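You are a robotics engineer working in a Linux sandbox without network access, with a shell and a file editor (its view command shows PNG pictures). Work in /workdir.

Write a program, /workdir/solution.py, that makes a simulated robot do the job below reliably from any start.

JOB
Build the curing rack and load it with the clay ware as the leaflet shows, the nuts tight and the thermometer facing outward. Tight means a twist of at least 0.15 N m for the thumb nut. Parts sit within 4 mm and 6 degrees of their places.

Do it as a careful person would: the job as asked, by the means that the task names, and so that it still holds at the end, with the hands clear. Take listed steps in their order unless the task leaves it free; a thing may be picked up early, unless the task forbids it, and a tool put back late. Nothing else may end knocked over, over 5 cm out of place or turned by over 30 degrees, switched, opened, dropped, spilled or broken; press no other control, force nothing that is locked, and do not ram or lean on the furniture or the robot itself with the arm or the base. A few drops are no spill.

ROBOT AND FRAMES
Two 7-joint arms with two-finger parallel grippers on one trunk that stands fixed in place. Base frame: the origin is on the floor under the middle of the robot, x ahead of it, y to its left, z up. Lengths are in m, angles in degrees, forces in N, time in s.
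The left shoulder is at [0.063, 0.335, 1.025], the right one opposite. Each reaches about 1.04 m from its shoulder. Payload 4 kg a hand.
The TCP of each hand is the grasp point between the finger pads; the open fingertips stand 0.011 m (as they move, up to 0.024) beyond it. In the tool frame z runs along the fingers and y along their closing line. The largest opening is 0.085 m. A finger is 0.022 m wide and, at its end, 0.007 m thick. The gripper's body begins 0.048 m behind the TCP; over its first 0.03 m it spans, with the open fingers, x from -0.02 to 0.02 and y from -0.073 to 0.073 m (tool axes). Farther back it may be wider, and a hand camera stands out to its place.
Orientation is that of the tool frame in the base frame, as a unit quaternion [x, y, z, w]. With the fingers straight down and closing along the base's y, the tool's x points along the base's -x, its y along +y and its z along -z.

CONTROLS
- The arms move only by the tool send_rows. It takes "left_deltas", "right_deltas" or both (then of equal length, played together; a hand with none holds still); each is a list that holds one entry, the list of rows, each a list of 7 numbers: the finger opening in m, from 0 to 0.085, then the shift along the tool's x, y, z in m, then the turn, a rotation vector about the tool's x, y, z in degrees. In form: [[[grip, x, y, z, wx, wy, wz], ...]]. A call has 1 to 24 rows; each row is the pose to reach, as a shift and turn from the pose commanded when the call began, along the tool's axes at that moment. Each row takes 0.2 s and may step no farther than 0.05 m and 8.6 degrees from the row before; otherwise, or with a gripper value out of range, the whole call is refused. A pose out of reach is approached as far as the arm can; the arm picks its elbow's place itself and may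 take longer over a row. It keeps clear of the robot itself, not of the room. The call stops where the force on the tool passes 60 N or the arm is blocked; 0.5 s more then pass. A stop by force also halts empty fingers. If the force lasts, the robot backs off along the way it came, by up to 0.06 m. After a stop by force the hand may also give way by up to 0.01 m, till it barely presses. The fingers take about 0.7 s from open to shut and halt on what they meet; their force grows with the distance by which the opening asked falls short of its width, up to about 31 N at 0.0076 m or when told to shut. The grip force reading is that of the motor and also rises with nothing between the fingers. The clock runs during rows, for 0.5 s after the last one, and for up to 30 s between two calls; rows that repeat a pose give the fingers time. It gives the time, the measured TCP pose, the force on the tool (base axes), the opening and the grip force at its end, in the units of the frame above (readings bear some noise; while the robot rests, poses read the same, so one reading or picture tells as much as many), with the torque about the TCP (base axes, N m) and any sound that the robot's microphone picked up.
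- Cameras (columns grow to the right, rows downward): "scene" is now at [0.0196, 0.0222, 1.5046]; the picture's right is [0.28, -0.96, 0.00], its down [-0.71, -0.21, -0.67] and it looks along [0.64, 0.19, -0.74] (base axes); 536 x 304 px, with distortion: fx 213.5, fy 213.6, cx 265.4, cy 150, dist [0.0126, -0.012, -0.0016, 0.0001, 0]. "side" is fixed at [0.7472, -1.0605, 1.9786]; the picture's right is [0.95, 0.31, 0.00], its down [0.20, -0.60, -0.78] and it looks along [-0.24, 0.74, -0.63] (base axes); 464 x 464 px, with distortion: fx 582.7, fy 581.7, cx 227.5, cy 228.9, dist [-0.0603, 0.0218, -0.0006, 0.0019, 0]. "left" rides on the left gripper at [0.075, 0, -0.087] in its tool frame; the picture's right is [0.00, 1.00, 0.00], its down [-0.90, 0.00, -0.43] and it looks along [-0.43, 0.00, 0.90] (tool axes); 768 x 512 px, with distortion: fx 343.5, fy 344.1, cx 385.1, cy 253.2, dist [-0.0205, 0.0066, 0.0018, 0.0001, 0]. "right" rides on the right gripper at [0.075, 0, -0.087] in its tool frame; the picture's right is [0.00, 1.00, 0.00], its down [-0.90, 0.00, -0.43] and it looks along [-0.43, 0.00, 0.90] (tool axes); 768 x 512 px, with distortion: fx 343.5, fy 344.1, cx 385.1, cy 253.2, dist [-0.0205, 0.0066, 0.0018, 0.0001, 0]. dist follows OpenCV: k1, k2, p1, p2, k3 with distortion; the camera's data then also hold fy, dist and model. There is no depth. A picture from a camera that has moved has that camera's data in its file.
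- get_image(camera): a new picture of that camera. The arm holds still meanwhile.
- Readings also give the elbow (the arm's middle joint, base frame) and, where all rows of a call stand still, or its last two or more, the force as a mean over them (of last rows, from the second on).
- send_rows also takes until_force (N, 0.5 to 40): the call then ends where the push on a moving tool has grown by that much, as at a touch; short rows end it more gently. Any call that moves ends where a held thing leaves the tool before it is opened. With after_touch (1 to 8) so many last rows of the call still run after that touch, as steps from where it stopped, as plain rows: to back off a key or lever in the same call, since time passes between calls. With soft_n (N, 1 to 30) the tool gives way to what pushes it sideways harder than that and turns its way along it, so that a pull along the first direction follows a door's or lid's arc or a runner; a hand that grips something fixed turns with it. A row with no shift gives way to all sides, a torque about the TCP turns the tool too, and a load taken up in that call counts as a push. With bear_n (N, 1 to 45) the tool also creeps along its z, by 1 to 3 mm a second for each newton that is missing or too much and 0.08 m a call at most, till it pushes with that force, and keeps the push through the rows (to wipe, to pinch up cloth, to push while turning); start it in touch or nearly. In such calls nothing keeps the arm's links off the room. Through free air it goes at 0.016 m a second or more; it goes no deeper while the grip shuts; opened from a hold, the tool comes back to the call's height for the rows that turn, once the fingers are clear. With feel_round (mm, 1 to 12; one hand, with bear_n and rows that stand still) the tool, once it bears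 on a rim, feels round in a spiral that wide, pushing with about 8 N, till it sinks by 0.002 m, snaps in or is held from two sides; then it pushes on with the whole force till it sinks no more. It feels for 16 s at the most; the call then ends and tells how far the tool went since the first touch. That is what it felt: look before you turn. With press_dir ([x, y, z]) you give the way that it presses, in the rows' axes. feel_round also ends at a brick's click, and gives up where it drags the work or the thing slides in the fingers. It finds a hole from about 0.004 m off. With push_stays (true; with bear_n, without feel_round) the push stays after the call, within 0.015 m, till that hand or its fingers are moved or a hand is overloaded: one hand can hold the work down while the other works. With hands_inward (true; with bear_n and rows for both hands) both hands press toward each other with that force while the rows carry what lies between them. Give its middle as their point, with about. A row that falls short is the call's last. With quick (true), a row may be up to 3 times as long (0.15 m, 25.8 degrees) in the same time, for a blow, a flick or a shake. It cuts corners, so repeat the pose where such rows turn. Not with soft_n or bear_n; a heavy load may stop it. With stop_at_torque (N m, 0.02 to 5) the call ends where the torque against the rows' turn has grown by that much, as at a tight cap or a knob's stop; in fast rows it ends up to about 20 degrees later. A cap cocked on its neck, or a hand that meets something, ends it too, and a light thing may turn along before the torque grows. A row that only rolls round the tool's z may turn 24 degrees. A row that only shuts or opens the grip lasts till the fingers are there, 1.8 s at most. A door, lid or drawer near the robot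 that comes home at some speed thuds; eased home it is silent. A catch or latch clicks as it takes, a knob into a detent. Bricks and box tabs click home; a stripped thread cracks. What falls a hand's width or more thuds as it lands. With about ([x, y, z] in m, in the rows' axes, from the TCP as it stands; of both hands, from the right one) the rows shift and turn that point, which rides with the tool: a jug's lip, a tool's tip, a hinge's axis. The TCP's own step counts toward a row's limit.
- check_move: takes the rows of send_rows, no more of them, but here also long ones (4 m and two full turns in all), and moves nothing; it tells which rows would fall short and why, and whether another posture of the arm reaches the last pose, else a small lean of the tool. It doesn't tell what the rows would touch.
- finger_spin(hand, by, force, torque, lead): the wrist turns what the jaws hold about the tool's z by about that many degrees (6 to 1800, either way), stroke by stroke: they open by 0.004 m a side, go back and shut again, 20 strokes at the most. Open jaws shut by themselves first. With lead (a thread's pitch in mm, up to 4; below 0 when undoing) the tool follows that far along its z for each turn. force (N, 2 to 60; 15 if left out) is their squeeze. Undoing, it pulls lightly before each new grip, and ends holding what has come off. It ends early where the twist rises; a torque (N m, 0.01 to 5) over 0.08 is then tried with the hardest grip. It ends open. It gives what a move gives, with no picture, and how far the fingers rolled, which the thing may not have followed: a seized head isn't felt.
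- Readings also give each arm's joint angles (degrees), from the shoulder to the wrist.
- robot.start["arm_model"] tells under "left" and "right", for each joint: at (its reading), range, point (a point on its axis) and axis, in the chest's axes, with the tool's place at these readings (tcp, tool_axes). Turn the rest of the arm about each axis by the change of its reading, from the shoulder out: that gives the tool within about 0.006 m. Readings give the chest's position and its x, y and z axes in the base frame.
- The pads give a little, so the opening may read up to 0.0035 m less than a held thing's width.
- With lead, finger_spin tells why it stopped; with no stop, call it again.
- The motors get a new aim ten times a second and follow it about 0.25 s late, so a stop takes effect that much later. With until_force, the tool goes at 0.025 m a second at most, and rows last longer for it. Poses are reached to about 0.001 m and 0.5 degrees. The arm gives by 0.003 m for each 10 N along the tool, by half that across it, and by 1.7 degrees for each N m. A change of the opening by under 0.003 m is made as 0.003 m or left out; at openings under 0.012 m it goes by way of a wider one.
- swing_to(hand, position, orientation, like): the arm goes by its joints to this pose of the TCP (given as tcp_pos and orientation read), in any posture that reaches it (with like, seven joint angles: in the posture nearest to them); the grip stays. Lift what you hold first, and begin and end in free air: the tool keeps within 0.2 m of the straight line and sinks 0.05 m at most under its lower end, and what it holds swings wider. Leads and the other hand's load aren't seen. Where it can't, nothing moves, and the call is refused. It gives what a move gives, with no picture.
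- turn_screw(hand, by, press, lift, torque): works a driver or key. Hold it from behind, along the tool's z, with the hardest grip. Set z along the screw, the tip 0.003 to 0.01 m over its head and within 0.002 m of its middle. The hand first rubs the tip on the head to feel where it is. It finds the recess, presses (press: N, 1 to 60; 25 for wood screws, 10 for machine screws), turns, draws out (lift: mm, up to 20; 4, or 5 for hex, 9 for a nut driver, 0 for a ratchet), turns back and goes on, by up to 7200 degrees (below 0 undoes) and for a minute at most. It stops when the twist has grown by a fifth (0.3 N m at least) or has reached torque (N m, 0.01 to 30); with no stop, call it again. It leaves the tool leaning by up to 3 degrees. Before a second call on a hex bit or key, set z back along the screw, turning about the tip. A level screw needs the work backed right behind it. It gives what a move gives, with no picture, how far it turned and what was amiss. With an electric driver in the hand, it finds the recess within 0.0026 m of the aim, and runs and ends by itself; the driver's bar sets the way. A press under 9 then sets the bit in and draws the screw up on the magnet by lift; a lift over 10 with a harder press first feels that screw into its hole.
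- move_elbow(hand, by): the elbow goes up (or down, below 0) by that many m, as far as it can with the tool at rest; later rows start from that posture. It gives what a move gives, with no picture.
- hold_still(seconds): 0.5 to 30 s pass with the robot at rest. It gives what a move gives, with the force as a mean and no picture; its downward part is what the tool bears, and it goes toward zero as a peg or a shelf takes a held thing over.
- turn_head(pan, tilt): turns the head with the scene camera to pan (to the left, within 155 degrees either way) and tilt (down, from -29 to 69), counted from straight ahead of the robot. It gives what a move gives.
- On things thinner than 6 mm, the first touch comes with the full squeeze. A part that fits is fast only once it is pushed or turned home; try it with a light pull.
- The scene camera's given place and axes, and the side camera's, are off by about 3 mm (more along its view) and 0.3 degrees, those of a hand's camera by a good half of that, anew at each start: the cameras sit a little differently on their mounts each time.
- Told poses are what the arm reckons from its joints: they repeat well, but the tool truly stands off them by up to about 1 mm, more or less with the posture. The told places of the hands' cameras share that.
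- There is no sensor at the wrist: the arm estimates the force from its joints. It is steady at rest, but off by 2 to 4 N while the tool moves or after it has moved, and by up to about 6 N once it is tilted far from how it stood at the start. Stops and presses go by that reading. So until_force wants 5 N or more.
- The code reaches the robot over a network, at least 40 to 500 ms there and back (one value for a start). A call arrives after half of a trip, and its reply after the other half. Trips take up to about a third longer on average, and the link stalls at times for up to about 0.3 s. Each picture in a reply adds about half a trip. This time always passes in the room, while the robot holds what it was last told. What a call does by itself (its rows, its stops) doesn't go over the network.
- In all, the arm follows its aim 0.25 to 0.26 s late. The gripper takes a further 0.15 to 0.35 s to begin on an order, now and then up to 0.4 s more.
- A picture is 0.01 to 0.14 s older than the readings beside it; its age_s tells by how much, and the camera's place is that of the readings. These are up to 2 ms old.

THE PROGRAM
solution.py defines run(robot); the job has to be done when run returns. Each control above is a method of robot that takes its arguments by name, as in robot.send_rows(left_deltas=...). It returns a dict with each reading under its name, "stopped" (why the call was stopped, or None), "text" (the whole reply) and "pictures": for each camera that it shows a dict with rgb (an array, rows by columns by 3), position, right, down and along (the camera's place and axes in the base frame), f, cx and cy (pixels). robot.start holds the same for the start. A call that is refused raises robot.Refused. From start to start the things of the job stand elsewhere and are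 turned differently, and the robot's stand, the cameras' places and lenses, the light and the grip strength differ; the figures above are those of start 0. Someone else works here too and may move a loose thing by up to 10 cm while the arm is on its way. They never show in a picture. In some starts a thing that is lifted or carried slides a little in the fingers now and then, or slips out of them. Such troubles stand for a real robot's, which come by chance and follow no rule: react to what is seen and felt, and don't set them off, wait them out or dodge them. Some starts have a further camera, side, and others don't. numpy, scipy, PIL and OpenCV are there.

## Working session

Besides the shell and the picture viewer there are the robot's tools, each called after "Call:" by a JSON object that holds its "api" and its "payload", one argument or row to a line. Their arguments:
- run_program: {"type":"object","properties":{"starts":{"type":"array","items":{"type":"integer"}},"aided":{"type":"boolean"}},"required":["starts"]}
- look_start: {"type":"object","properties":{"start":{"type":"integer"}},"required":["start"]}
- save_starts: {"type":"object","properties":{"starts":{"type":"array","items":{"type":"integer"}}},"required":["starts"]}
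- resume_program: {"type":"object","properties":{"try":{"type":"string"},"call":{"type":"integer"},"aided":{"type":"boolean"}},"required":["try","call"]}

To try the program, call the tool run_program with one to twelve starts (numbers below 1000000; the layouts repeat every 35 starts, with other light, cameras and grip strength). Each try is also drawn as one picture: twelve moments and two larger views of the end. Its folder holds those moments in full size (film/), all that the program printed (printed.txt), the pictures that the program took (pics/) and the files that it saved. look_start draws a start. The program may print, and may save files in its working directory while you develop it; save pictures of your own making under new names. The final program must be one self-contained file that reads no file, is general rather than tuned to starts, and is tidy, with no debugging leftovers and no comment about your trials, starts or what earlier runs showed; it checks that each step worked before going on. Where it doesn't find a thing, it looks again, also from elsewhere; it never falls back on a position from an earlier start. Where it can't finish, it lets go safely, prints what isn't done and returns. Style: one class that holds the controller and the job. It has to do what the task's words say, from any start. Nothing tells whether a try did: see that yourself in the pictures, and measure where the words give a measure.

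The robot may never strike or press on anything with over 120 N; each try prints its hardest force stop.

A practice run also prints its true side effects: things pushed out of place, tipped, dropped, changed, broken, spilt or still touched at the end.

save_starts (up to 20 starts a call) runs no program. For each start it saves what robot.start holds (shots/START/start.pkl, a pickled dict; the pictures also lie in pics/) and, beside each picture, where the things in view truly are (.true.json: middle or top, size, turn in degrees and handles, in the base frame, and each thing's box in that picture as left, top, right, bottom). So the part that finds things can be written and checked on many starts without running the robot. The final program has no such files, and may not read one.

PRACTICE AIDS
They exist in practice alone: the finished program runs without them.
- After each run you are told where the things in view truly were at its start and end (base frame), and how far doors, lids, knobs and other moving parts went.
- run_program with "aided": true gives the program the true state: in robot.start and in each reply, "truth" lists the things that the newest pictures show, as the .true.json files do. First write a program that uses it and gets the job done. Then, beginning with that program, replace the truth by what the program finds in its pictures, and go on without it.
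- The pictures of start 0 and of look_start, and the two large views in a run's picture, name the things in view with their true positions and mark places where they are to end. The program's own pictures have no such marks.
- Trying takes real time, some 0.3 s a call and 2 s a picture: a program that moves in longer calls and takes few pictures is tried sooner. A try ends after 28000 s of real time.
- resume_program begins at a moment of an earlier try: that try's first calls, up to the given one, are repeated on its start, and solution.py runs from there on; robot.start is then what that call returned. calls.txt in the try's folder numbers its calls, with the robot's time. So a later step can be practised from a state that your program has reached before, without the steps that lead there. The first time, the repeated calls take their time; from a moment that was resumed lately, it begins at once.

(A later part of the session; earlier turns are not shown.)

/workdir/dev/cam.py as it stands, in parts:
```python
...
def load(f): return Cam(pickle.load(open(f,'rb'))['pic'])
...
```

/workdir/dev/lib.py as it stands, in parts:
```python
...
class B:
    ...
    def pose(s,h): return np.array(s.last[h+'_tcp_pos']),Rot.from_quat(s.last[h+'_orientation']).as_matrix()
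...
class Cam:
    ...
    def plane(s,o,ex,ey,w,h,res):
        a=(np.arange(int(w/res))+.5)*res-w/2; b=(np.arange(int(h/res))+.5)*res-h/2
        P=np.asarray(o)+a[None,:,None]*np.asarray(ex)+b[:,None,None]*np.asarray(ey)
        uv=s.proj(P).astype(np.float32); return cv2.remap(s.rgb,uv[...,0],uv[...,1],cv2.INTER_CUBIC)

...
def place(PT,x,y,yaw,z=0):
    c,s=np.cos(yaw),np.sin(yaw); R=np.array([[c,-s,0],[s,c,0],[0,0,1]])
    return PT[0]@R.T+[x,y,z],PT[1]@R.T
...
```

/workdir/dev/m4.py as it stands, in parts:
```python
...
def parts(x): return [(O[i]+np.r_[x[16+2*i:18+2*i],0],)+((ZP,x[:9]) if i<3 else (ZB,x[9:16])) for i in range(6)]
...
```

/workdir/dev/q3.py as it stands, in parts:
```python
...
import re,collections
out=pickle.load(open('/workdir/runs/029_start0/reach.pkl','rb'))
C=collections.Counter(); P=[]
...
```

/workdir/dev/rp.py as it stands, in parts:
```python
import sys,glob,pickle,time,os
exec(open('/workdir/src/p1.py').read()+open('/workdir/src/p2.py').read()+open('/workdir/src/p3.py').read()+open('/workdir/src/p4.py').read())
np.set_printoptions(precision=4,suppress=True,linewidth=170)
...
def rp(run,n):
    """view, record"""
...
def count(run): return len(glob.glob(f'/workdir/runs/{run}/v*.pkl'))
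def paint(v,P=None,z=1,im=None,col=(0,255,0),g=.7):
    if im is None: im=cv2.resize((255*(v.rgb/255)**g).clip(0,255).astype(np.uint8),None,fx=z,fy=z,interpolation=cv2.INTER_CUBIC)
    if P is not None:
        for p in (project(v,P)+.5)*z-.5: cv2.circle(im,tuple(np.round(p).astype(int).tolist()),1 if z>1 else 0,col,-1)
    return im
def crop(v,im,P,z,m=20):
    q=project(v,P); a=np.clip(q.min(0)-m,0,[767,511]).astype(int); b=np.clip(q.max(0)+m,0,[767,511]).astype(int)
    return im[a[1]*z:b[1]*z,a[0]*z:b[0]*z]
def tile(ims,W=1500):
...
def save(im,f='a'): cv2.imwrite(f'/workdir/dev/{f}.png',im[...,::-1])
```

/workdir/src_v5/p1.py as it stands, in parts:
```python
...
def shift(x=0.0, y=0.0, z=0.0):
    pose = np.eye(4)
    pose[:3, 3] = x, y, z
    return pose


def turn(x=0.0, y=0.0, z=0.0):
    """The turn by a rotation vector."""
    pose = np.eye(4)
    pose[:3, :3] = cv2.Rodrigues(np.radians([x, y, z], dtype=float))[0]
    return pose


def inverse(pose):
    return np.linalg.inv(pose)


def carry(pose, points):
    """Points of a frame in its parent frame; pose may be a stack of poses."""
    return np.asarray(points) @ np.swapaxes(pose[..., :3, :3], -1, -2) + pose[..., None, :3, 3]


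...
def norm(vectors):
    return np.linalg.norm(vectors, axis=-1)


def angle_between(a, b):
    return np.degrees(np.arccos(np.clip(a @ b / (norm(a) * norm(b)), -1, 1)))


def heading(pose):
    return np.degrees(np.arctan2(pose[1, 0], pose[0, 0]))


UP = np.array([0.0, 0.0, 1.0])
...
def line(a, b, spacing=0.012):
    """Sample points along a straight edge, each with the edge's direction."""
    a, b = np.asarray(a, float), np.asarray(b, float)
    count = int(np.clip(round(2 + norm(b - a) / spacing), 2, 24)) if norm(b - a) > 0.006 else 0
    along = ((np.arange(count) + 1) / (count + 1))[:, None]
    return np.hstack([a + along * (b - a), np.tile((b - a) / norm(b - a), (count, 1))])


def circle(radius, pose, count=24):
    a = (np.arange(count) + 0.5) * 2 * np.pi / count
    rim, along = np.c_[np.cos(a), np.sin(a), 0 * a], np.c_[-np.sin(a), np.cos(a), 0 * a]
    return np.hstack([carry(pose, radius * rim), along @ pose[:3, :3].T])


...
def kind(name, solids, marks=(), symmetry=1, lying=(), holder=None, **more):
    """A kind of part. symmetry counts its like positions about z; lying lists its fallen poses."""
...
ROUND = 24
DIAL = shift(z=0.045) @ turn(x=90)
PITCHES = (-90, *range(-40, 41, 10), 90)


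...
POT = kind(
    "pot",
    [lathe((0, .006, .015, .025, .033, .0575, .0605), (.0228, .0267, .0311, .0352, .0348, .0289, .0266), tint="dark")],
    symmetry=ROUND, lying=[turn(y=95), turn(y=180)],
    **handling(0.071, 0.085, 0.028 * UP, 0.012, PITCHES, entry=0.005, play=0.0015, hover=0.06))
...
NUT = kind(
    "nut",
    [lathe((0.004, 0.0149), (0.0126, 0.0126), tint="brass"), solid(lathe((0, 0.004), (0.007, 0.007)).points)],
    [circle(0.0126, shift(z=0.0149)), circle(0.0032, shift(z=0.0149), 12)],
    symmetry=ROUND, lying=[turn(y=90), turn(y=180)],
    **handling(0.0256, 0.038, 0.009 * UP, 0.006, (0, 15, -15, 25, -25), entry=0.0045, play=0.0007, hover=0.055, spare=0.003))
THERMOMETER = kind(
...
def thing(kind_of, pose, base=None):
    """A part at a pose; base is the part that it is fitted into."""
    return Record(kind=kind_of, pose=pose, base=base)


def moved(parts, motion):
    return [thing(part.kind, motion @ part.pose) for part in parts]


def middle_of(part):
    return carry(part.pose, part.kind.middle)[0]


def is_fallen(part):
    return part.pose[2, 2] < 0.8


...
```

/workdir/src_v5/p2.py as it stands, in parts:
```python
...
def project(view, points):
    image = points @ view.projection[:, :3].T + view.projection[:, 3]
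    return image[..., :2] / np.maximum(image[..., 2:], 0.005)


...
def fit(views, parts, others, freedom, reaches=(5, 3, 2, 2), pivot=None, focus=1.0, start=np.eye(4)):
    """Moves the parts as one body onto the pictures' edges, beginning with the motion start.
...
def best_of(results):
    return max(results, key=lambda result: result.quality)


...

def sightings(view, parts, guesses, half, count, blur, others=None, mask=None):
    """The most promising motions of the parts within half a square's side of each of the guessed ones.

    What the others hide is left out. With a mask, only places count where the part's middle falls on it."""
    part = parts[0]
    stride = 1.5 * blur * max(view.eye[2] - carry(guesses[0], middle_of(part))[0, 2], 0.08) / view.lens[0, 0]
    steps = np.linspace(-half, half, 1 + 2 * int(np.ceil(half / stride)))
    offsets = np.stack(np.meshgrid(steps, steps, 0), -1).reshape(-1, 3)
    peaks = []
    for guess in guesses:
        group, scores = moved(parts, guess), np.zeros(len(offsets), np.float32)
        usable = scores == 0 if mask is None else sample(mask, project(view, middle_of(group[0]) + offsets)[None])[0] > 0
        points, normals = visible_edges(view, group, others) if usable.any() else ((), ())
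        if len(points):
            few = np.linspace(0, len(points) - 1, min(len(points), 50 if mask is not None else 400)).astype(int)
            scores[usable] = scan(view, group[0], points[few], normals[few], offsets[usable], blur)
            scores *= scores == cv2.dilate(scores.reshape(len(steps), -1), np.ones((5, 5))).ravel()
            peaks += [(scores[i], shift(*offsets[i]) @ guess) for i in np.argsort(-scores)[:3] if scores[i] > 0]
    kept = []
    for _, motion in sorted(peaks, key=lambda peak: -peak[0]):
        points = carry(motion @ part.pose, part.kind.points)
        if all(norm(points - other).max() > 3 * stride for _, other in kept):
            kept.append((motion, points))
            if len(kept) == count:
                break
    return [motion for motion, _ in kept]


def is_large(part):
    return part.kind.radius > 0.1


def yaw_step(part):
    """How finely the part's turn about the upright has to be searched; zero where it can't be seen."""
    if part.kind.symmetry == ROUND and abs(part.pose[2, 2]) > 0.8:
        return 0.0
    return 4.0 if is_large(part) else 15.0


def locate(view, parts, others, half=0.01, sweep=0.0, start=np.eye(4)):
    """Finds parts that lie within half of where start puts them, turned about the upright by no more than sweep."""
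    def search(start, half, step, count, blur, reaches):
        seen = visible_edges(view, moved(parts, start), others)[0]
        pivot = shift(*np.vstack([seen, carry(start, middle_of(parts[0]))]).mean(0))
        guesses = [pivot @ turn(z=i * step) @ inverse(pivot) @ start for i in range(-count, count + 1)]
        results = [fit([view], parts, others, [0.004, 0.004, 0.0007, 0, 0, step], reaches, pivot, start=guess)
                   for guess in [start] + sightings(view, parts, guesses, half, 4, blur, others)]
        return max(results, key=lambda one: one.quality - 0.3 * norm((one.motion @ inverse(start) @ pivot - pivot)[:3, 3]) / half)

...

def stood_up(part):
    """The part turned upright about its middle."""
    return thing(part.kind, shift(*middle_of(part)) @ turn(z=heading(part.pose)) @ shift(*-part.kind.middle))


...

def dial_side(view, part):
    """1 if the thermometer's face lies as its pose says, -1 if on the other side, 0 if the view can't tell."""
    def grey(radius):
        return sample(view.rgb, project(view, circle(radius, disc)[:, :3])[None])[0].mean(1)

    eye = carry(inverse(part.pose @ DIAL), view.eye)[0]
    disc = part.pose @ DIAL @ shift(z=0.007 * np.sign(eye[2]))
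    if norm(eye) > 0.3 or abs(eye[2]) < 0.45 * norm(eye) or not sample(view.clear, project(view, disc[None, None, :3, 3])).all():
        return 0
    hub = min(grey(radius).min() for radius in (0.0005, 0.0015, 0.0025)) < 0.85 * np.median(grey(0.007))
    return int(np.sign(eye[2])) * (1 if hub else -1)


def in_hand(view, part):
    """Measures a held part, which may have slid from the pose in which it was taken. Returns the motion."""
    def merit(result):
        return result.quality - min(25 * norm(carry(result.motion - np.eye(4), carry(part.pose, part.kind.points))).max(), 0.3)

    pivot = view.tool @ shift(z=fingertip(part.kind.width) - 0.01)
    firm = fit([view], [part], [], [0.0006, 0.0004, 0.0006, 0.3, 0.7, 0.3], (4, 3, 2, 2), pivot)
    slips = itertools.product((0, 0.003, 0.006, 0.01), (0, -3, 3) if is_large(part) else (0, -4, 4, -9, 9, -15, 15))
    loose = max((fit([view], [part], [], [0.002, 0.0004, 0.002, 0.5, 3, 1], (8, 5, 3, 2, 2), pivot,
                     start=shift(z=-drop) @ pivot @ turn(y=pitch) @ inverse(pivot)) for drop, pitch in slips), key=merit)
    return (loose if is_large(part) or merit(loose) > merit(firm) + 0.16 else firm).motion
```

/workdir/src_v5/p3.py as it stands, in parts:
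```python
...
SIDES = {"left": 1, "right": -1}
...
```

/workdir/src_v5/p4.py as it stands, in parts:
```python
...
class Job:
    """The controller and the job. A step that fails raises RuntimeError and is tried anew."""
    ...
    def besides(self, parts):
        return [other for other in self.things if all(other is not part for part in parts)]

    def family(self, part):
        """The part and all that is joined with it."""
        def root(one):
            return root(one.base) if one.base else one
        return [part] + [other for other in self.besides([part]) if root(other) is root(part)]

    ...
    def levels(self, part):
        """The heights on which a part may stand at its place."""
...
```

```bash
cd /workdir; grep -n -B12 -A3 "!! drive RuntimeError('the nut" runs/028_start0/log.txt | cut -c1-170; echo; grep -n -B8 -A3 "!! drive RuntimeError('the nut" runs/028_start2/log.txt | cut -c1-170; echo;  grep -n -B8 -A3 "!! drive RuntimeError('the nut" runs/028_start14/log.txt | cut -c1-170; sed -n 452,459p runs/028_start0/calls.txt | cut -c1-200; ls runs | head -80
```

```text
237-  751.0 c439    lift v102 e[ 0.1 -0.6 -0.7] w0.0259 F31.0 tilt0 right
238-  751.0 c439   set_down
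239-  755.1 c441    measure_load v103 nut(0.3300,-0.0808,0.9420 y45.2 t0.1) err[-0.0,-0.8,-0.0 T1] q1.92/1.97 in[ 0.2  0.1 18.8]
240-  759.1 c443    order until_fo=6.0 -> the force on the tool changed by as much as was a  z0.9413 F[0.0, -1.0, 1.7] w0.0259
241-  762.2 c445  fill OPEN nut cpu 46
242-  762.2 c445   pick nut(0.3298,-0.0794,0.9225 y45.1 t0.2) left
243-  776.5 c451    examine v104x1 nut(0.3306,-0.0798,0.9226 y45.1 t0.0) err[0.6,-0.8,0.6 T0] q1.99 s1.00
244-  780.0 c453    order until_fo=8.0 ->None  z0.9418 F[-0.5, 0.7, -0.7] w0.0385
245-  780.0 c454    examine v105x2 nut(0.3307,-0.0802,0.9229 y45.1 t0.0) err[0.7,-1.2,0.9 T0] q2.00 s1.00
246-  783.1 c456     order until_fo=14.0 ->None  z0.959 F[0.0, -0.1, -0.1] w0.0252
247-  783.1 c456    lift v105 e[-0.5  0.1 -0.6] w0.0252 F31.2 tilt0 left
248-  785.2 c457    order  -> the held thing left the tool thud z1.0739 F[-0.3, 1.1, -0.7] w0.0
249:  785.2 c457   !! drive RuntimeError('the nut is not in the fingers as it should be')
250-  785.2 c457  empty_hand
251-  788.5 c459  seek nut(0.3829,-0.0203,1.0549 y71.1 t0.3)
252-  802.5 c465   inspect nut(0.3098,0.1179,0.9324 y-0.0 t0.0)

130-  442.6 c217   pick nut(0.4856,-0.2790,0.9325 y0.0 t0.0) right
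131-  458.5 c223    examine v67x1 nut(0.4855,-0.2797,0.9324 y0.0 t0.0) err[0.5,-0.7,0.4 T0] q2.08 s1.00
132-  463.3 c225    order until_fo=8.0 ->None  z0.9517 F[-0.8, 1.6, -2.3] w0.0378
133-  463.3 c226    examine v68x2 nut(0.4855,-0.2796,0.9325 y0.0 t0.0) err[0.5,-0.6,0.5 T0] q2.11 s1.00
134-  467.5 c228     order until_fo=14.0 ->None  z0.9685 F[1.9, -0.2, -3.2] w0.0254
135-  467.5 c228    lift v68 e[ 0.  -0.7 -0.5] w0.0254 F25.7 tilt0 right
136-  467.5 c228   set_down
137-  471.7 c229     order  -> the held thing left the tool  z0.9671 F[-1.9, 0.9, -1.5] w0.0
138:  471.7 c229    !! drive RuntimeError('the nut is not in the fingers as it should be')
139-  471.7 c229  empty_hand
140-  475.9 c231  seek nut(0.3249,0.0005,0.9480 y-0.1 t0.4)
141-  492.2 c237   inspect nut(0.2478,-0.0027,0.9324 y-180.0 t180.0)

243-  912.0 c452    examine v101x1 nut(0.5429,-0.4802,0.9325 y0.0 t0.0) err[0.9,1.8,0.5 T0] q1.96 s1.00
244-  916.0 c454    order until_fo=8.0 ->None  z0.9516 F[-0.9, -0.4, 2.5] w0.038
245-  916.0 c455    examine v102x2 nut(0.5429,-0.4804,0.9322 y0.0 t0.0) err[0.9,1.6,0.2 T0] q1.88 s1.00
246-  917.6 c456    order until_fo=8.0 ->None  z0.9525 F[-0.4, 0.8, 0.5] w0.038
247-  917.6 c457    examine v103x2 nut(0.5428,-0.4805,0.9321 y0.0 t0.0) err[0.8,1.5,0.1 T0] q1.84 s1.00
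248-  921.1 c459     order until_fo=14.0 ->None  z0.9691 F[-1.1, 0.3, -0.5] w0.0252
249-  921.1 c459    lift v103 e[-0.4 -0.1  0.4] w0.0252 F29.9 tilt0 right
250-  926.5 c460    order  -> the held thing left the tool  z1.0873 F[-1.2, 0.5, 1.1] w0.0
251:  926.5 c460   !! drive RuntimeError('the nut is not in the fingers as it should be')
252-  926.5 c460  empty_hand
253-  930.1 c462  seek nut(0.4994,-0.0120,1.0673 y114.0 t0.1)
254-  935.0 c464   inspect nut(0.5003,-0.3334,1.0266 y-159.8 t90.0)
452 777.7 s send_rows
453 780.0 s send_rows
454 780.1 s get_image
455 781.7 s send_rows
456 783.1 s send_rows
457 785.2 s send_rows
458 786.8 s send_rows
459 788.5 s send_rows
002_start1
005_start0
006_start0
007_start14
007_start2
008_start3
009_start3
010_start3
011_start3
012_start3
013_start3
014_start3
015_start3
016_start3
017_start3
018_start37
018_start40
018_start43
018_start49
018_start50
018_start52
018_start54
018_start57
018_start59
018_start62
018_start66
018_start68
019_start2
019_start20
019_start3
019_start5
020_start0
020_start14
020_start2
020_start20
020_start3
020_start43
020_start5
020_start62
021_start0
022_start20
023_start20
024_start20
025_start0
025_start14
025_start2
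025_start20
025_start3
025_start43
026_start2
027_start2
028_start0
028_start14
028_start2
028_start20
028_start3
028_start50
029_start0
030_start3
031_start3
```

```bash
cd /workdir/dev; export OMP_NUM_THREADS=1 OPENBLAS_NUM_THREADS=1; cat > n1.py <<'E'
from rp import *
ims=[]
for run,ns in (('028_start0',range(106,115)),('028_start2',range(69,75)),('028_start14',range(104,122))):
    for n in ns:
        v,d=rp(run,n)
        for p in d.true:
            if p.kind is NUT and ((run[-1]=='0' and p.t['tilt']>20) or (run[-1]=='2' and p.t['centre'][0]<.3) or (run[-1]=='4' and p.t['tilt']>20)):
                c=np.array(p.t['centre']); q=project(v,c)
                dist=norm(c-v.eye); m=int(343*.022/dist)
                if m<q[0]<767-m and m<q[1]<511-m:
                    im=paint(v)[int(q[1])-m:int(q[1])+m,int(q[0])-m:int(q[0])+m]
                    im=cv2.resize(im,(240,240),interpolation=cv2.INTER_CUBIC)
                    cv2.putText(im,f'{run[9:]} v{n} d{dist:.2f}',(2,14),0,.5,(255,255,255)); ims.append(im)
                    print(run,n,p.t)
save(tile(ims))
E
python3 n1.py | cut -c1-200 | awk 'NR%5==1'
```

```text
028_start0 106 {'name': 'thumb nut', 'centre': [0.314, 0.123, 0.929], 'size': [0.026, 0.026, 0.015], 'yaw': -98.0, 'tilt': 136, 'foot_top_z': [0.911, 0.947]}
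028_start0 111 {'name': 'thumb nut', 'centre': [0.314, 0.123, 0.929], 'size': [0.026, 0.026, 0.015], 'yaw': -98.0, 'tilt': 137, 'foot_top_z': [0.911, 0.947]}
028_start2 70 {'name': 'thumb nut', 'centre': [0.247, -0.003, 0.922], 'size': [0.026, 0.026, 0.015], 'yaw': -55.0, 'tilt': 0, 'foot_top_z': [0.915, 0.93]}
028_start14 104 {'name': 'thumb nut', 'centre': [0.509, -0.071, 1.027], 'size': [0.026, 0.026, 0.015], 'yaw': 14.0, 'tilt': 33, 'foot_top_z': [1.013, 1.042]}
028_start14 112 {'name': 'thumb nut', 'centre': [0.509, -0.071, 1.027], 'size': [0.026, 0.026, 0.015], 'yaw': 14.0, 'tilt': 33, 'foot_top_z': [1.013, 1.042]}
```

View /workdir/dev/a.png

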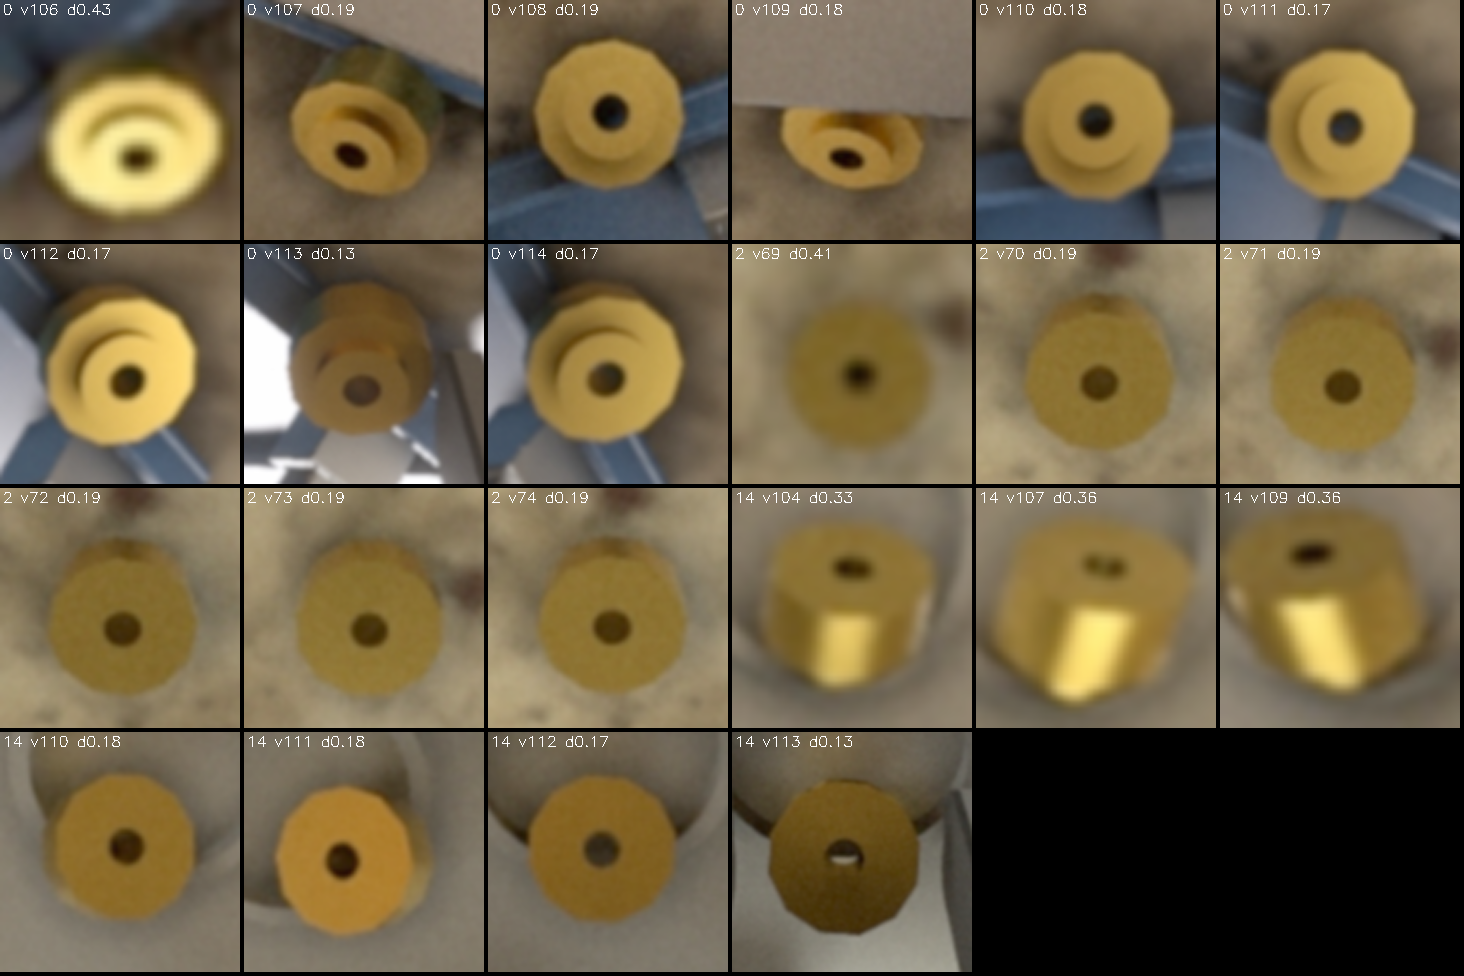

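```bash
cd /workdir/dev; export OMP_NUM_THREADS=1 OPENBLAS_NUM_THREADS=1; cat q4.py; cat x4.py | head -30; head -c 2500 ../runs/029_start0/printed.txt; cat > n2.py <<'E'
from rp import *
ims=[]
for run in ('028_start3','028_start50'):
    k=0
    for n in range(7,24):
        v,d=rp(run,n)
        for p in d.true:
            if p.kind is POT and norm(middle_of(p)-v.eye)<.19 and k<4 and n%3==0:
                P=np.vstack([circle(r,p.pose@shift(z=z),36)[:,:3] for r,z in((.0248,.058),)])
                im=paint(v,P,2); ims.append(crop(v,im,carry(p.pose,POT.points),2,6)); k+=1
save(tile(ims))
E
python3 n2.py
```

```text
from rp import *
import re
# mouth circle calibration on upright parts
data={POT.name:[],BEAKER.name:[]}
for run in ('028_start3','028_start14','028_start20','028_start50','028_start0','028_start2'):
    for l in open(f'/workdir/runs/{run}/log.txt'):
        m=re.search(r'examine v(\d+)x2 (pot|beaker)\(([-\d.]+),([-\d.]+),([-\d.]+).* T0\]',l)
        if m:
            n=int(m.group(1)); k=POT if m.group(2)=='pot' else BEAKER
            c=np.array([float(m.group(i)) for i in (3,4,5)])
            for j in (n-1,n):
                v,d=rp(run,j); p=thing(k,shift(*(c-k.middle)))
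                r=fit([v],[p],[],[.001,.001,.0003,0,0,0],(3,2,2)); p.pose=r.motion@p.pose
                if r.quality>1.5: data[k.name].append((v,p))
for k,r0,z0 in ((POT,.0225,.0595),(BEAKER,.0228,.0505)):
    A=[];B=[];W=[];S=[]
    r,z=r0,z0
    for it in range(4):
        A=[];B=[];S=[];N=[]
        for v,p in data[k.name]:
            e=circle(r,p.pose@shift(z=z),36); P=e[:,:3]; px=project(v,P); al=project(v,P+1e-4*e[:,3:])-px; al/=norm(al)[:,None]; nr=np.c_[al[:,1],-al[:,0]]
            off,st=nearest_edges(v,P,nr,5 if it<2 else 3)
            rad=(P-carry(p.pose,[0,0,z]))/r
            a=np.stack([((project(v,P+1e-5*w)-px)*nr).sum(1)/1e-5 for w in (rad,UP)],1)
            ok=st>2; A.append(a[ok]);B.append(off[ok]);S.append(st); w=v.eye-P; w[:,2]=0; N.append(((rad*w).sum(1)/norm(w))[ok])
        A=np.vstack(A);B=np.concatenate(B);N=np.concatenate(N)
        x=least_squares(lambda x:A@x-B,[0,0],loss='cauchy',f_scale=.7,x_scale=1e-3).x; r+=x[0]; z+=x[1]
        res=B-A@x
    print(k.name,len(data[k.name]),round(r,5),round(z,5),'found',round(len(B)/36/len(data[k.name]),2),'strength',np.median(np.concatenate(S)).round(1),'mad',np.median(abs(res)).round(2),[(round(np.median(res[(N>a)&(N<a+.5)]),2),round(np.median(abs(res[(N>a)&(N<a+.5)])),2)) for a in (-1,-.5,0,.5)])

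def build(self):
    rng = np.random.default_rng(0); out = []
    for hand in SIDES:
        self.move(hand, parking(hand))
    for hand in SIDES:
        self.move(hand, shift(0.45, 0.25 * SIDES[hand], 1.25) @ turn(z=180) @ DOWN)
        n = 0
        while n < 260:
            tilt = rng.choice([0, 20, 30, 45, 60]); a = rng.uniform(0, 360)
            T = shift(rng.uniform(.2, .6), rng.uniform(-.35, .5) * SIDES[hand], rng.choice([.94, 1.0])) @ turn(z=a) @ turn(y=tilt) @ turn(z=rng.choice([0, 180])) @ DOWN
            if strain(hand, T) == np.inf: continue
            w = T[:3, 3] - .3095 * T[:3, 2]
            if norm(w[:2]) > 0.4 and rng.random() < .8: continue
            n += 1
            here = self.tool(hand); top = shift(z=1.2 - T[2, 3]) @ T
            path = glide(hand, here, top)
            path = [path[i] for i in np.unique(np.linspace(0, len(path) - 1, 6).round().astype(int))] + [T]
            rows = [[.04, *(inverse(here) @ p)[:3, 3], *rotation_vector(inverse(here) @ p)] for p in path]
            try:
                r = self.robot.check_move(**{hand + '_deltas': [np.array(rows).tolist()]})
                text = r['text']
            except self.robot.Refused as e:
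                text = 'REFUSED ' + str(e); r = {}
            if n < 3: print(list(r), text[:600])
            out.append((hand, T, len(rows), text))
        self.move(hand, parking(hand))
    pickle.dump(out, open('reach.pkl', 'wb'))
Job.build = build
['stopped', 'text', 'left hand would fall short', 'truth', 'pictures'] left hand would fall short: row 6, 7 (row 6: joint 6 at its end (1 is at the shoulder); short by 0.097 m and 5.0 degrees; another posture of the arm reaches the last pose)
['stopped', 'text', 'every row is in reach', 'truth', 'pictures'] every row is in reach
['stopped', 'text', 'right hand would fall short', 'truth', 'pictures'] right hand would fall short: row 6, 7 (row 6: the arm would meet the robot's body; short by 0.051 m and 8.0 degrees; no clear posture reaches the last pose from here; it does with the tool turned by [6.0, -5.0, 13.0] degrees about the base axes)
['stopped', 'text', 'right hand would fall short', 'truth', 'pictures'] right hand would fall short: row 4, 5, 6, 7 (row 4: joint 6 at its end (1 is at the shoulder); short by 0.058 m and 9.0 degrees; another posture of the arm reaches the last pose)
end 125.9 pics 0 cpu 2
```

View /workdir/dev/a.png

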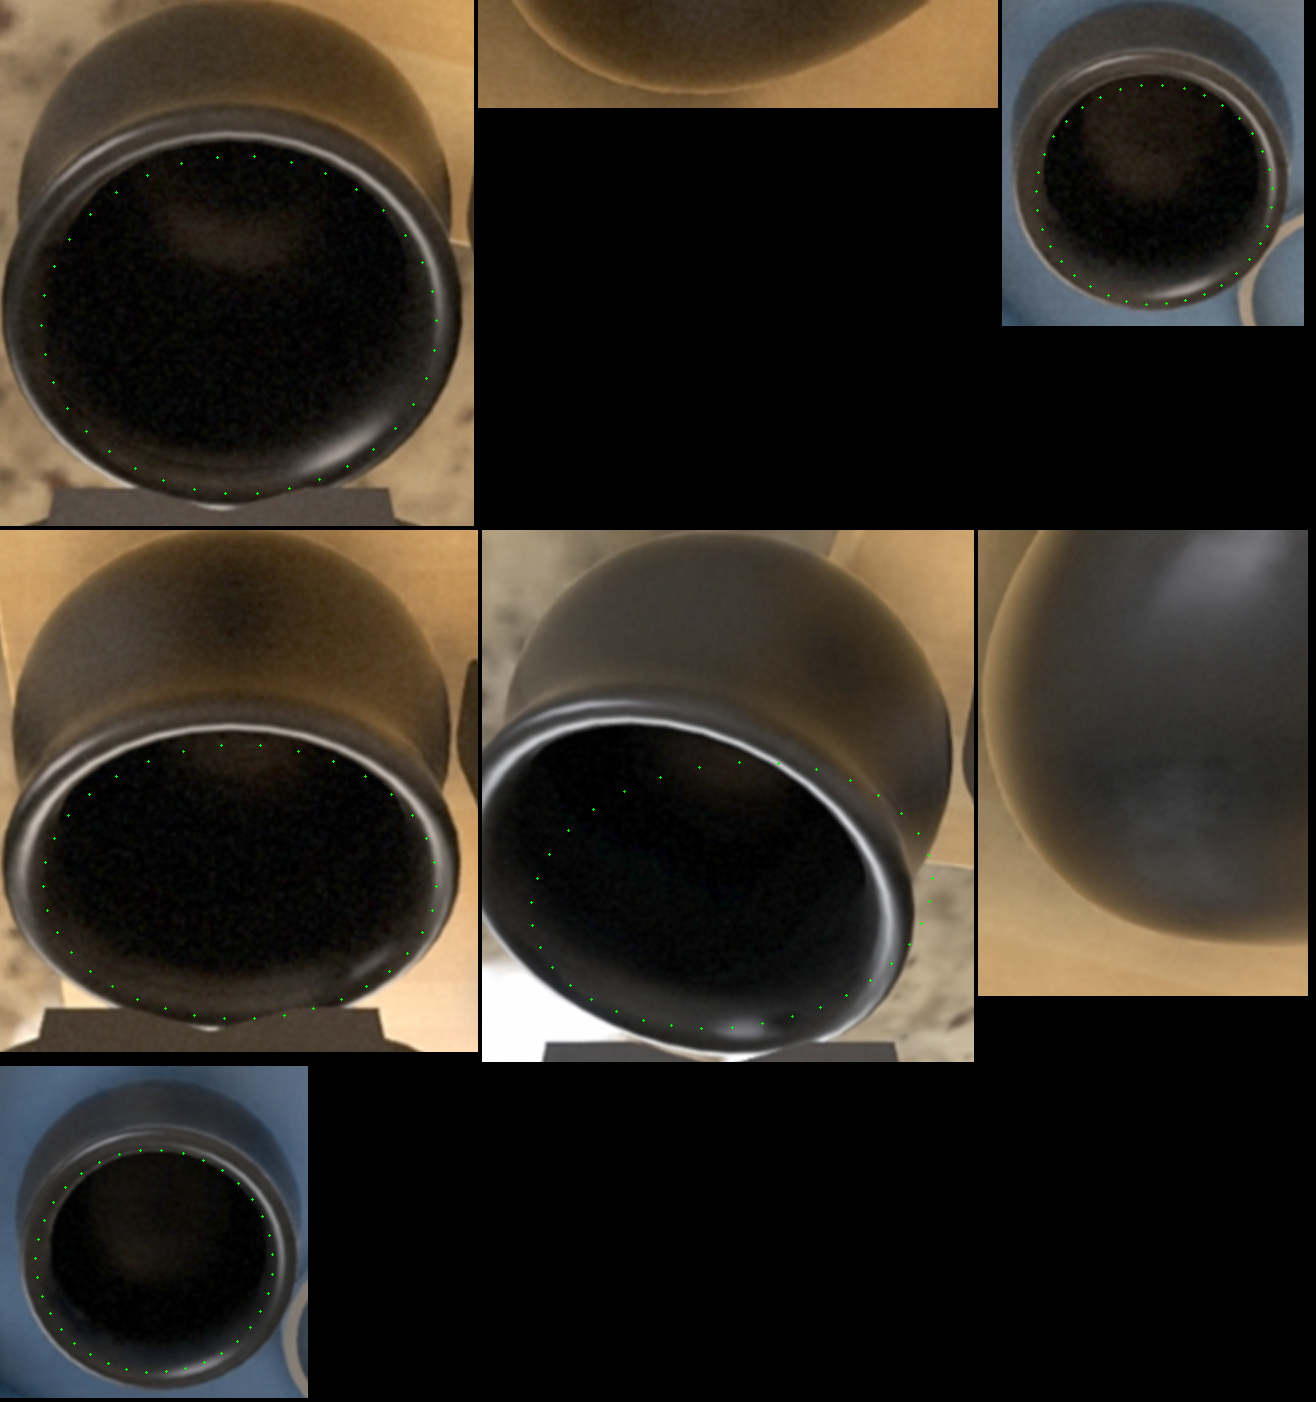

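```bash
cd /workdir/dev; export OMP_NUM_THREADS=1 OPENBLAS_NUM_THREADS=1; cat > n3.py <<'E'
from rp import *
import re
D=pickle.load(open('/workdir/runs/029_start0/reach.pkl','rb'))
im=np.full((700,800,3),255,np.uint8)
for hand,T,n,text in D:
    w=T[:3,3]-.3095*T[:3,2]; y=w[1]*SIDES[hand]
    col=(0,160,0) if 'every row' in text else (255,0,0) if 'body' in text or 'robot' in text else (150,150,255)
    cv2.circle(im,(int(400-y*800),int(600-w[0]*1000)),4,col,-1)
for x in np.arange(0,.6,.1): cv2.line(im,(0,int(600-x*1000)),(800,int(600-x*1000)),(200,200,200)); cv2.putText(im,f'{x:.1f}',(0,int(600-x*1000)),0,.5,(0,0,0))
for y in np.arange(-.4,.5,.1): cv2.line(im,(int(400-y*800),0),(int(400-y*800),700),(200,200,200)); cv2.putText(im,f'{y:.1f}',(int(400-y*800),690),0,.5,(0,0,0))
save(im)
E
python3 n3.py
```

```text
(no output)
```

View /workdir/dev/a.png

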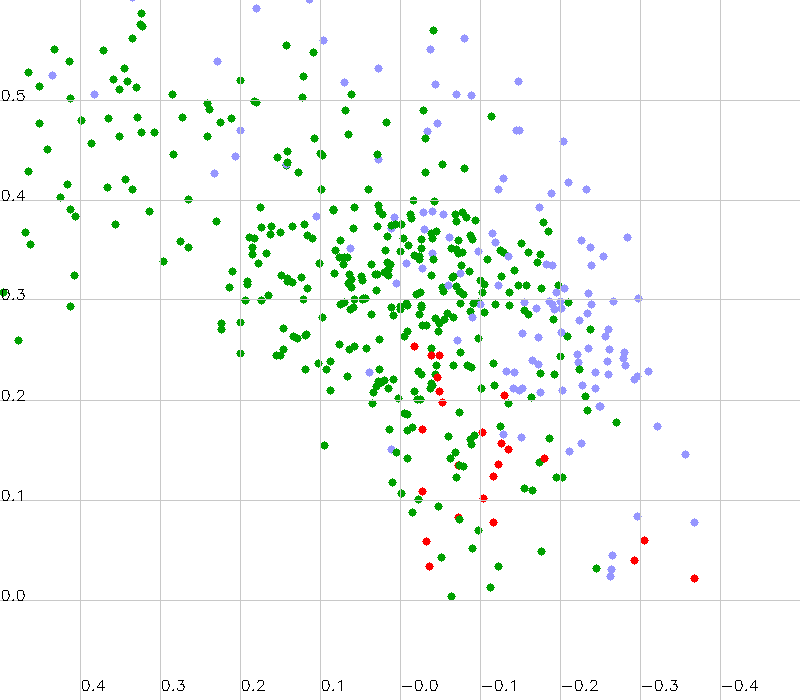

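```bash
cd /workdir; python3 - <<'E'
import re
def sub(f,a,b,n=1):
    s=open(f).read(); assert s.count(a)==n,(f,a,s.count(a)); open(f,'w').write(s.replace(a,b))
f='src/p1.py'
sub(f,"PITCHES = (-90, *range(-40, 41, 10), 90)\n","RIGHTING = (-130, -90, -40, 50, 90, 140, 180)  # pitches of the hand that serve to turn a fallen part over\nPITCHES = (*range(-30, 41, 10), *RIGHTING)\n")
sub(f,"""tint="dark")],
    symmetry=ROUND, lying=[turn(y=85), turn(y=180)],""","""tint="dark")],
    [circle(0.0238, shift(z=0.0504), 32)], symmetry=ROUND, lying=[turn(y=85), turn(y=180)],""")
sub(f,"""    [circle(0.0126, shift(z=0.0149)), circle(0.0032, shift(z=0.0149), 12)],
""","""    [circle(radius, shift(z=z), count) for radius, z, count in
     ((0.0126, 0.0149, 24), (0.0032, 0.0149, 16), (0.0126, 0.004, 24), (0.007, 0, 12), (0.0032, 0, 16))],
""")
sub(f,"""(0, 15, -15, 25, -25), entry=0.0045, play=0.0007, hover=0.055, spare=0.003))""","""(0, 15, -15, 25, -25, *RIGHTING), entry=0.0045, play=0.0007, hover=0.055,
               spare=0.003))""")
f='src/p2.py'
sub(f,"""def sightings(view, parts, guesses, half, count, blur, others=None, mask=None):
    \"\"\"The most promising motions of the parts within half a square's side of each of the guessed ones.
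""","""def sightings(view, parts, guesses, half, count, blur, others=None, mask=None, plane=np.eye(4)):
    \"\"\"The most promising motions of the parts in a square of the plane, up to half its side from the guessed ones.
""")
sub(f,"offsets = np.stack(np.meshgrid(steps, steps, 0), -1).reshape(-1, 3)","offsets = np.stack(np.meshgrid(steps, steps), -1).reshape(-1, 2) @ plane[:3, :2].T")
s=open(f).read()
a=s.index("def stood_up(part):"); b=s.index("def dial_side")
s=s[:a]+'''def turned_to(part, turned):
    """The motion that gives the part this turn and leaves its middle in place."""
    return shift(*middle_of(part)) @ turned @ shift(*-part.kind.middle) @ inverse(part.pose)


def at_rest(views, parts, others, levels, tumbled=False):
    """Measures parts that rest near their poses: upright on one of the levels, else aslant or fallen.

    A round part that has tumbled is tried with its axis in all directions."""
    def standing(level):
        upright = turned_to(part, turn(z=heading(part.pose)))
        rise = level - (upright @ part.pose)[2, 3]
        result = locate(view, parts, others, 0.012, sweep, shift(*(sight * rise / sight[2])) @ upright)
        if len(views) == 1:
            return result
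        return fit(views, parts, others, [0.002, 0.002, 0.0007, 0, 0, sweep / 4], start=result.motion)

    def leaning(start, spread=8):
        pivot = start @ part.pose @ shift(*part.kind.middle)
        return fit(views, parts, others, [0.005, 0.005, 0.005, spread, spread, sweep and spread], (6, 5, 4, 3, 2, 2),
                   pivot, start=start)

    part, view = parts[0], views[-1]
    sight, sweep = middle_of(part) - view.eye, yaw_step(thing(part.kind, np.eye(4)))
    upright = best_of(standing(level) for level in levels)
    if part.kind.holder and not is_fallen(part):
        return upright
    starts = [upright.motion, np.eye(4)] + ([locate(view, parts, others, 0.012, yaw_step(part)).motion] if is_fallen(part) else [])
    free = best_of(leaning(start) for start in starts)
    if tumbled and not sweep:
        rough = moved(parts, best_of([upright, free]).motion)[0]
        turns = [turn(z=yaw) @ turn(y=tilt) for tilt, step in zip(range(0, 181, 30), (360, 60, 36, 30, 36, 60, 360))
                 for yaw in range(0, 360, step)]
        free = best_of([free] + [leaning(turned_to(rough, one) @ rough.pose @ inverse(part.pose), 12) for one in turns])
        free = best_of([free, leaning(free.motion)])
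    lean = np.radians(angle_between((free.motion @ part.pose)[:3, 2], UP)) * part.kind.radius
    return free if lean > (0.003 if len(views) > 1 else 0.004) and free.quality > upright.quality + 0.05 else upright


'''+s[b:]
a=s.index("    slips = itertools.product"); b=s.index("    return (loose if is_large")
s=s[:a]+'''    pitches = [pivot @ turn(y=pitch) @ inverse(pivot) for pitch in ((0, -3, 3) if is_large(part) else (0, -5, 5, -10, 10, -16, 16))]
    slips = pitches + sightings(view, [part], pitches, 0.014, 12, 1.5, [], plane=view.tool @ turn(x=90))
    loose = max((fit([view], [part], [], [0.002, 0.0004, 0.002, 0.5, 3, 1], (8, 5, 3, 2, 2), pivot, start=slip)
                 for slip in slips), key=merit)
'''+s[b:]
open(f,'w').write(s)
E
cat dev/e4.py
```

```text
from rp import *
import rp as M
KIND=sys.argv[1]
rng=np.random.default_rng(0)
data=[]
for run in sorted(glob.glob('/workdir/runs/020_*')+glob.glob('/workdir/runs/025_*')):
    run=run.split('/')[-1]; prev=None
    for n in range(7,count(run)+1):
        d=pickle.load(open(f'/workdir/runs/{run}/v{n:03d}.pkl','rb'))
        if d['load'] and d['things'][d['load'][0]][0]==KIND:
            if prev is None: k=0; g=d['load'][3]
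            if k<2: data.append((run,n,g))
            k+=1; prev=1
        else: prev=None
K=getattr(M,KIND)
rows=[]
for run,n,g in data[int(sys.argv[2])::2]:
    v,d=rp(run,n)
    p=thing(K,v.tool@inverse(g))
    T=[t for t in d.true if t.kind is K]
    if not T: continue
    t=min(T,key=lambda t:norm(middle_of(t)-middle_of(p)))
    if t.t['tilt']>2 or norm(middle_of(t)-middle_of(p))>.02: continue
    pivot = v.tool @ shift(z=fingertip(K.width) - 0.01)
    F=[]; f0=M.fit
    def ff(*a,**k):
        r=f0(*a,**k); F.append(r); return r
    M.fit=ff; m=in_hand(v,p); M.fit=f0; slid=m is not F[0].motion
    firm=F[0]; loose=best_of(F[1:])
    def dev(a,b):
        return norm((a@p.pose-b@p.pose)[:2,3])*1000,(a@p.pose-b@p.pose)[2,3]*1000,angle_between((a@p.pose)[:3,2],(b@p.pose)[:3,2])
    # pretend that it has slid
    dz,dp=rng.uniform(.001,.005),rng.uniform(-5,5)
    q=thing(K,inverse(shift(z=-dz)@pivot@turn(y=dp)@inverse(pivot))@p.pose)
    F=[]; M.fit=ff; m2=in_hand(v,q); M.fit=f0; s2=m2 is not F[0].motion
    rows.append([firm.quality,loose.quality-firm.quality,*dev(loose.motion,firm.motion),*dev(firm.motion,np.eye(4)),s2,*dev(m2@q.pose@inverse(p.pose),firm.motion)])
    if slid: print('false slide',run,n,np.round(rows[-1],2))
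R=np.array(rows); print(len(R))
for i,name in enumerate('firm gain loose_xy loose_z loose_tilt firm_xy firm_z firm_tilt detected sl_xy sl_z sl_tilt'.split()): print(f'{name:11s}',np.percentile(R[:,i],[0,10,50,90,100]).round(2),R[:,i].mean().round(2))
```

```bash
cd /workdir/dev; export OMP_NUM_THREADS=1 OPENBLAS_NUM_THREADS=1; cat > n4.py <<'E'
from rp import *
import re
kinds=sys.argv[1].split(','); rows=[]
for run in sys.argv[2:]:
    first=None; insp=False
    for l in open(f'/workdir/runs/{run}/log.txt'):
        if ' inspect ' in l: insp=True
        if ' pick ' in l: insp=False
        m=re.search(r'examine v(\d+)x(\d) (NOT )?(\w+)\(([-\d.]+),([-\d.]+),([-\d.]+)',l)
        if not m: continue
        n=int(m.group(1)); x=int(m.group(2))
        if x==1: first=n
        if m.group(4) not in kinds or m.group(3): continue
        c=np.array([float(m.group(i)) for i in (5,6,7)])
        v,d=rp(run,n); views=[v] if x==1 else [rp(run,first)[0],v]
        J=Job.__new__(Job); J.things=d.parts
        p=min([p for p in d.parts if p.kind.name==m.group(4)],key=lambda p:norm(middle_of(p)-c))
        T=[t for t in d.true if t.kind is p.kind and norm(middle_of(t)-c)<.02]
        if not T: continue
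        g=J.family(p); t0=time.time()
        r=at_rest(views,g,J.besides(g),J.levels(p),insp); q=thing(p.kind,r.motion@p.pose)
        t=T[0]; e=(middle_of(q)-t.t['centre'])*1000; tilt=angle_between(q.pose[:3,2],UP)
        rows.append([*e,tilt-t.t['tilt'],r.quality,time.time()-t0])
        if tilt>.1 or t.t['tilt']>2 or r.quality<1.2: print(run,n,x,insp,p.kind.name,e.round(1),f"tilt {tilt:.0f} true {t.t['tilt']} q{r.quality:.2f} t{time.time()-t0:.1f}",flush=True)
R=np.array(rows); print(len(R),np.percentile(R,[0,10,50,90,100],axis=0).round(2))
E
(python3 n4.py nut 028_start0 028_start2 028_start14 028_start3 028_start20 028_start50 > o1.txt 2>&1 &  python3 n4.py pot,beaker 028_start0 028_start2 028_start14 028_start3 028_start20 028_start50 > o2.txt 2>&1; wait); cat o1.txt o2.txt
```

```text
028_start0 107 1 True nut [-0.6 -0.5  2.7] tilt 136 true 136 q1.90 t0.8
028_start0 108 2 True nut [-0.8 -0.6 -0.5] tilt 137 true 136 q2.02 t1.3
028_start0 109 1 True nut [-1.7 -0.8 -3.6] tilt 85 true 136 q1.44 t0.7
028_start0 110 1 False nut [ 3.8  1.9 -6.6] tilt 0 true 137 q1.65 t0.1
028_start0 111 1 False nut [ 1.5  0.6 -0.9] tilt 39 true 137 q2.30 t0.1
028_start0 112 1 False nut [ 2.4 -0.2 -0.3] tilt 44 true 137 q2.00 t0.2
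028_start0 113 2 False nut [ 3.2  1.5 -2.4] tilt 43 true 137 q1.64 t0.3
028_start0 114 1 False nut [ 3.   0.6 -1.2] tilt 41 true 139 q2.02 t0.2
028_start14 110 1 True nut [-0.  -0.8 -2.9] tilt 31 true 33 q2.23 t0.7
028_start14 111 2 True nut [ 0.4  2.  -0.2] tilt 32 true 33 q2.17 t1.3
028_start14 112 1 False nut [2.2 1.8 0.3] tilt 21 true 33 q2.21 t0.1
028_start14 113 2 False nut [0.4 2.  0.1] tilt 35 true 33 q2.13 t0.1
90 [[  -1.67   -1.22   -6.59 -137.      1.44    0.06]
 [  -0.26   -0.69   -0.66   -0.09    1.87    0.08]
 [   0.24    0.04    0.35    0.      2.05    0.15]
 [   1.44    1.3     0.77    0.      2.13    1.3 ]
 [   3.75    1.97    2.66    1.74    2.3     1.51]]
028_start2 7 1 False pot [1.1 0.2 0.3] tilt 15 true 16 q2.15 t0.1
028_start2 8 2 False pot [1.1 0.2 0.5] tilt 18 true 16 q2.07 t0.2
028_start14 15 1 False pot [ 0.5  2.  -0.4] tilt 18 true 17 q2.28 t0.1
028_start14 16 2 False pot [0.7 2.  0.2] tilt 17 true 17 q2.13 t0.2
028_start14 17 2 False pot [0.9 2.  0.1] tilt 17 true 17 q2.01 t0.2
028_start14 21 2 True pot [-0.2  1.8 -0.2] tilt 5 true 0 q2.03 t1.2
028_start14 175 1 True beaker [-2.6 -0.2 -4.2] tilt 0 true 9 q2.06 t0.6
028_start14 176 2 True beaker [-0.8  2.4 -1.6] tilt 10 true 9 q2.18 t1.2
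028_start3 198 1 False beaker [ 2.1  2.9 -1.8] tilt 6 true 0 q2.48 t0.1
028_start20 12 1 True pot [-0.5  0.4 -2.1] tilt 8 true 0 q1.98 t0.7
028_start20 179 1 True beaker [-3.5 -0.1 -1.1] tilt 9 true 0 q2.38 t0.6
028_start50 7 1 False pot [ 0.8 -0.6 -0.2] tilt 13 true 17 q2.07 t0.1
028_start50 8 2 False pot [ 0.8 -0.6 -0.2] tilt 13 true 17 q1.73 t0.2
028_start50 9 2 False pot [ 0.9 -0.4  0. ] tilt 14 true 17 q1.77 t0.2
028_start50 16 2 False pot [1.1 0.5 0.2] tilt 4 true 0 q2.18 t0.1
141 [[-3.51 -0.91 -4.24 -9.    1.73  0.06]
 [-0.28 -0.38 -1.3   0.    2.01  0.08]
 [ 0.56  0.5  -0.21  0.    2.18  0.17]
 [ 1.36  1.76  0.84  0.    2.31  1.25]
 [ 2.06  2.91  1.65  8.89  2.48  1.41]]
```

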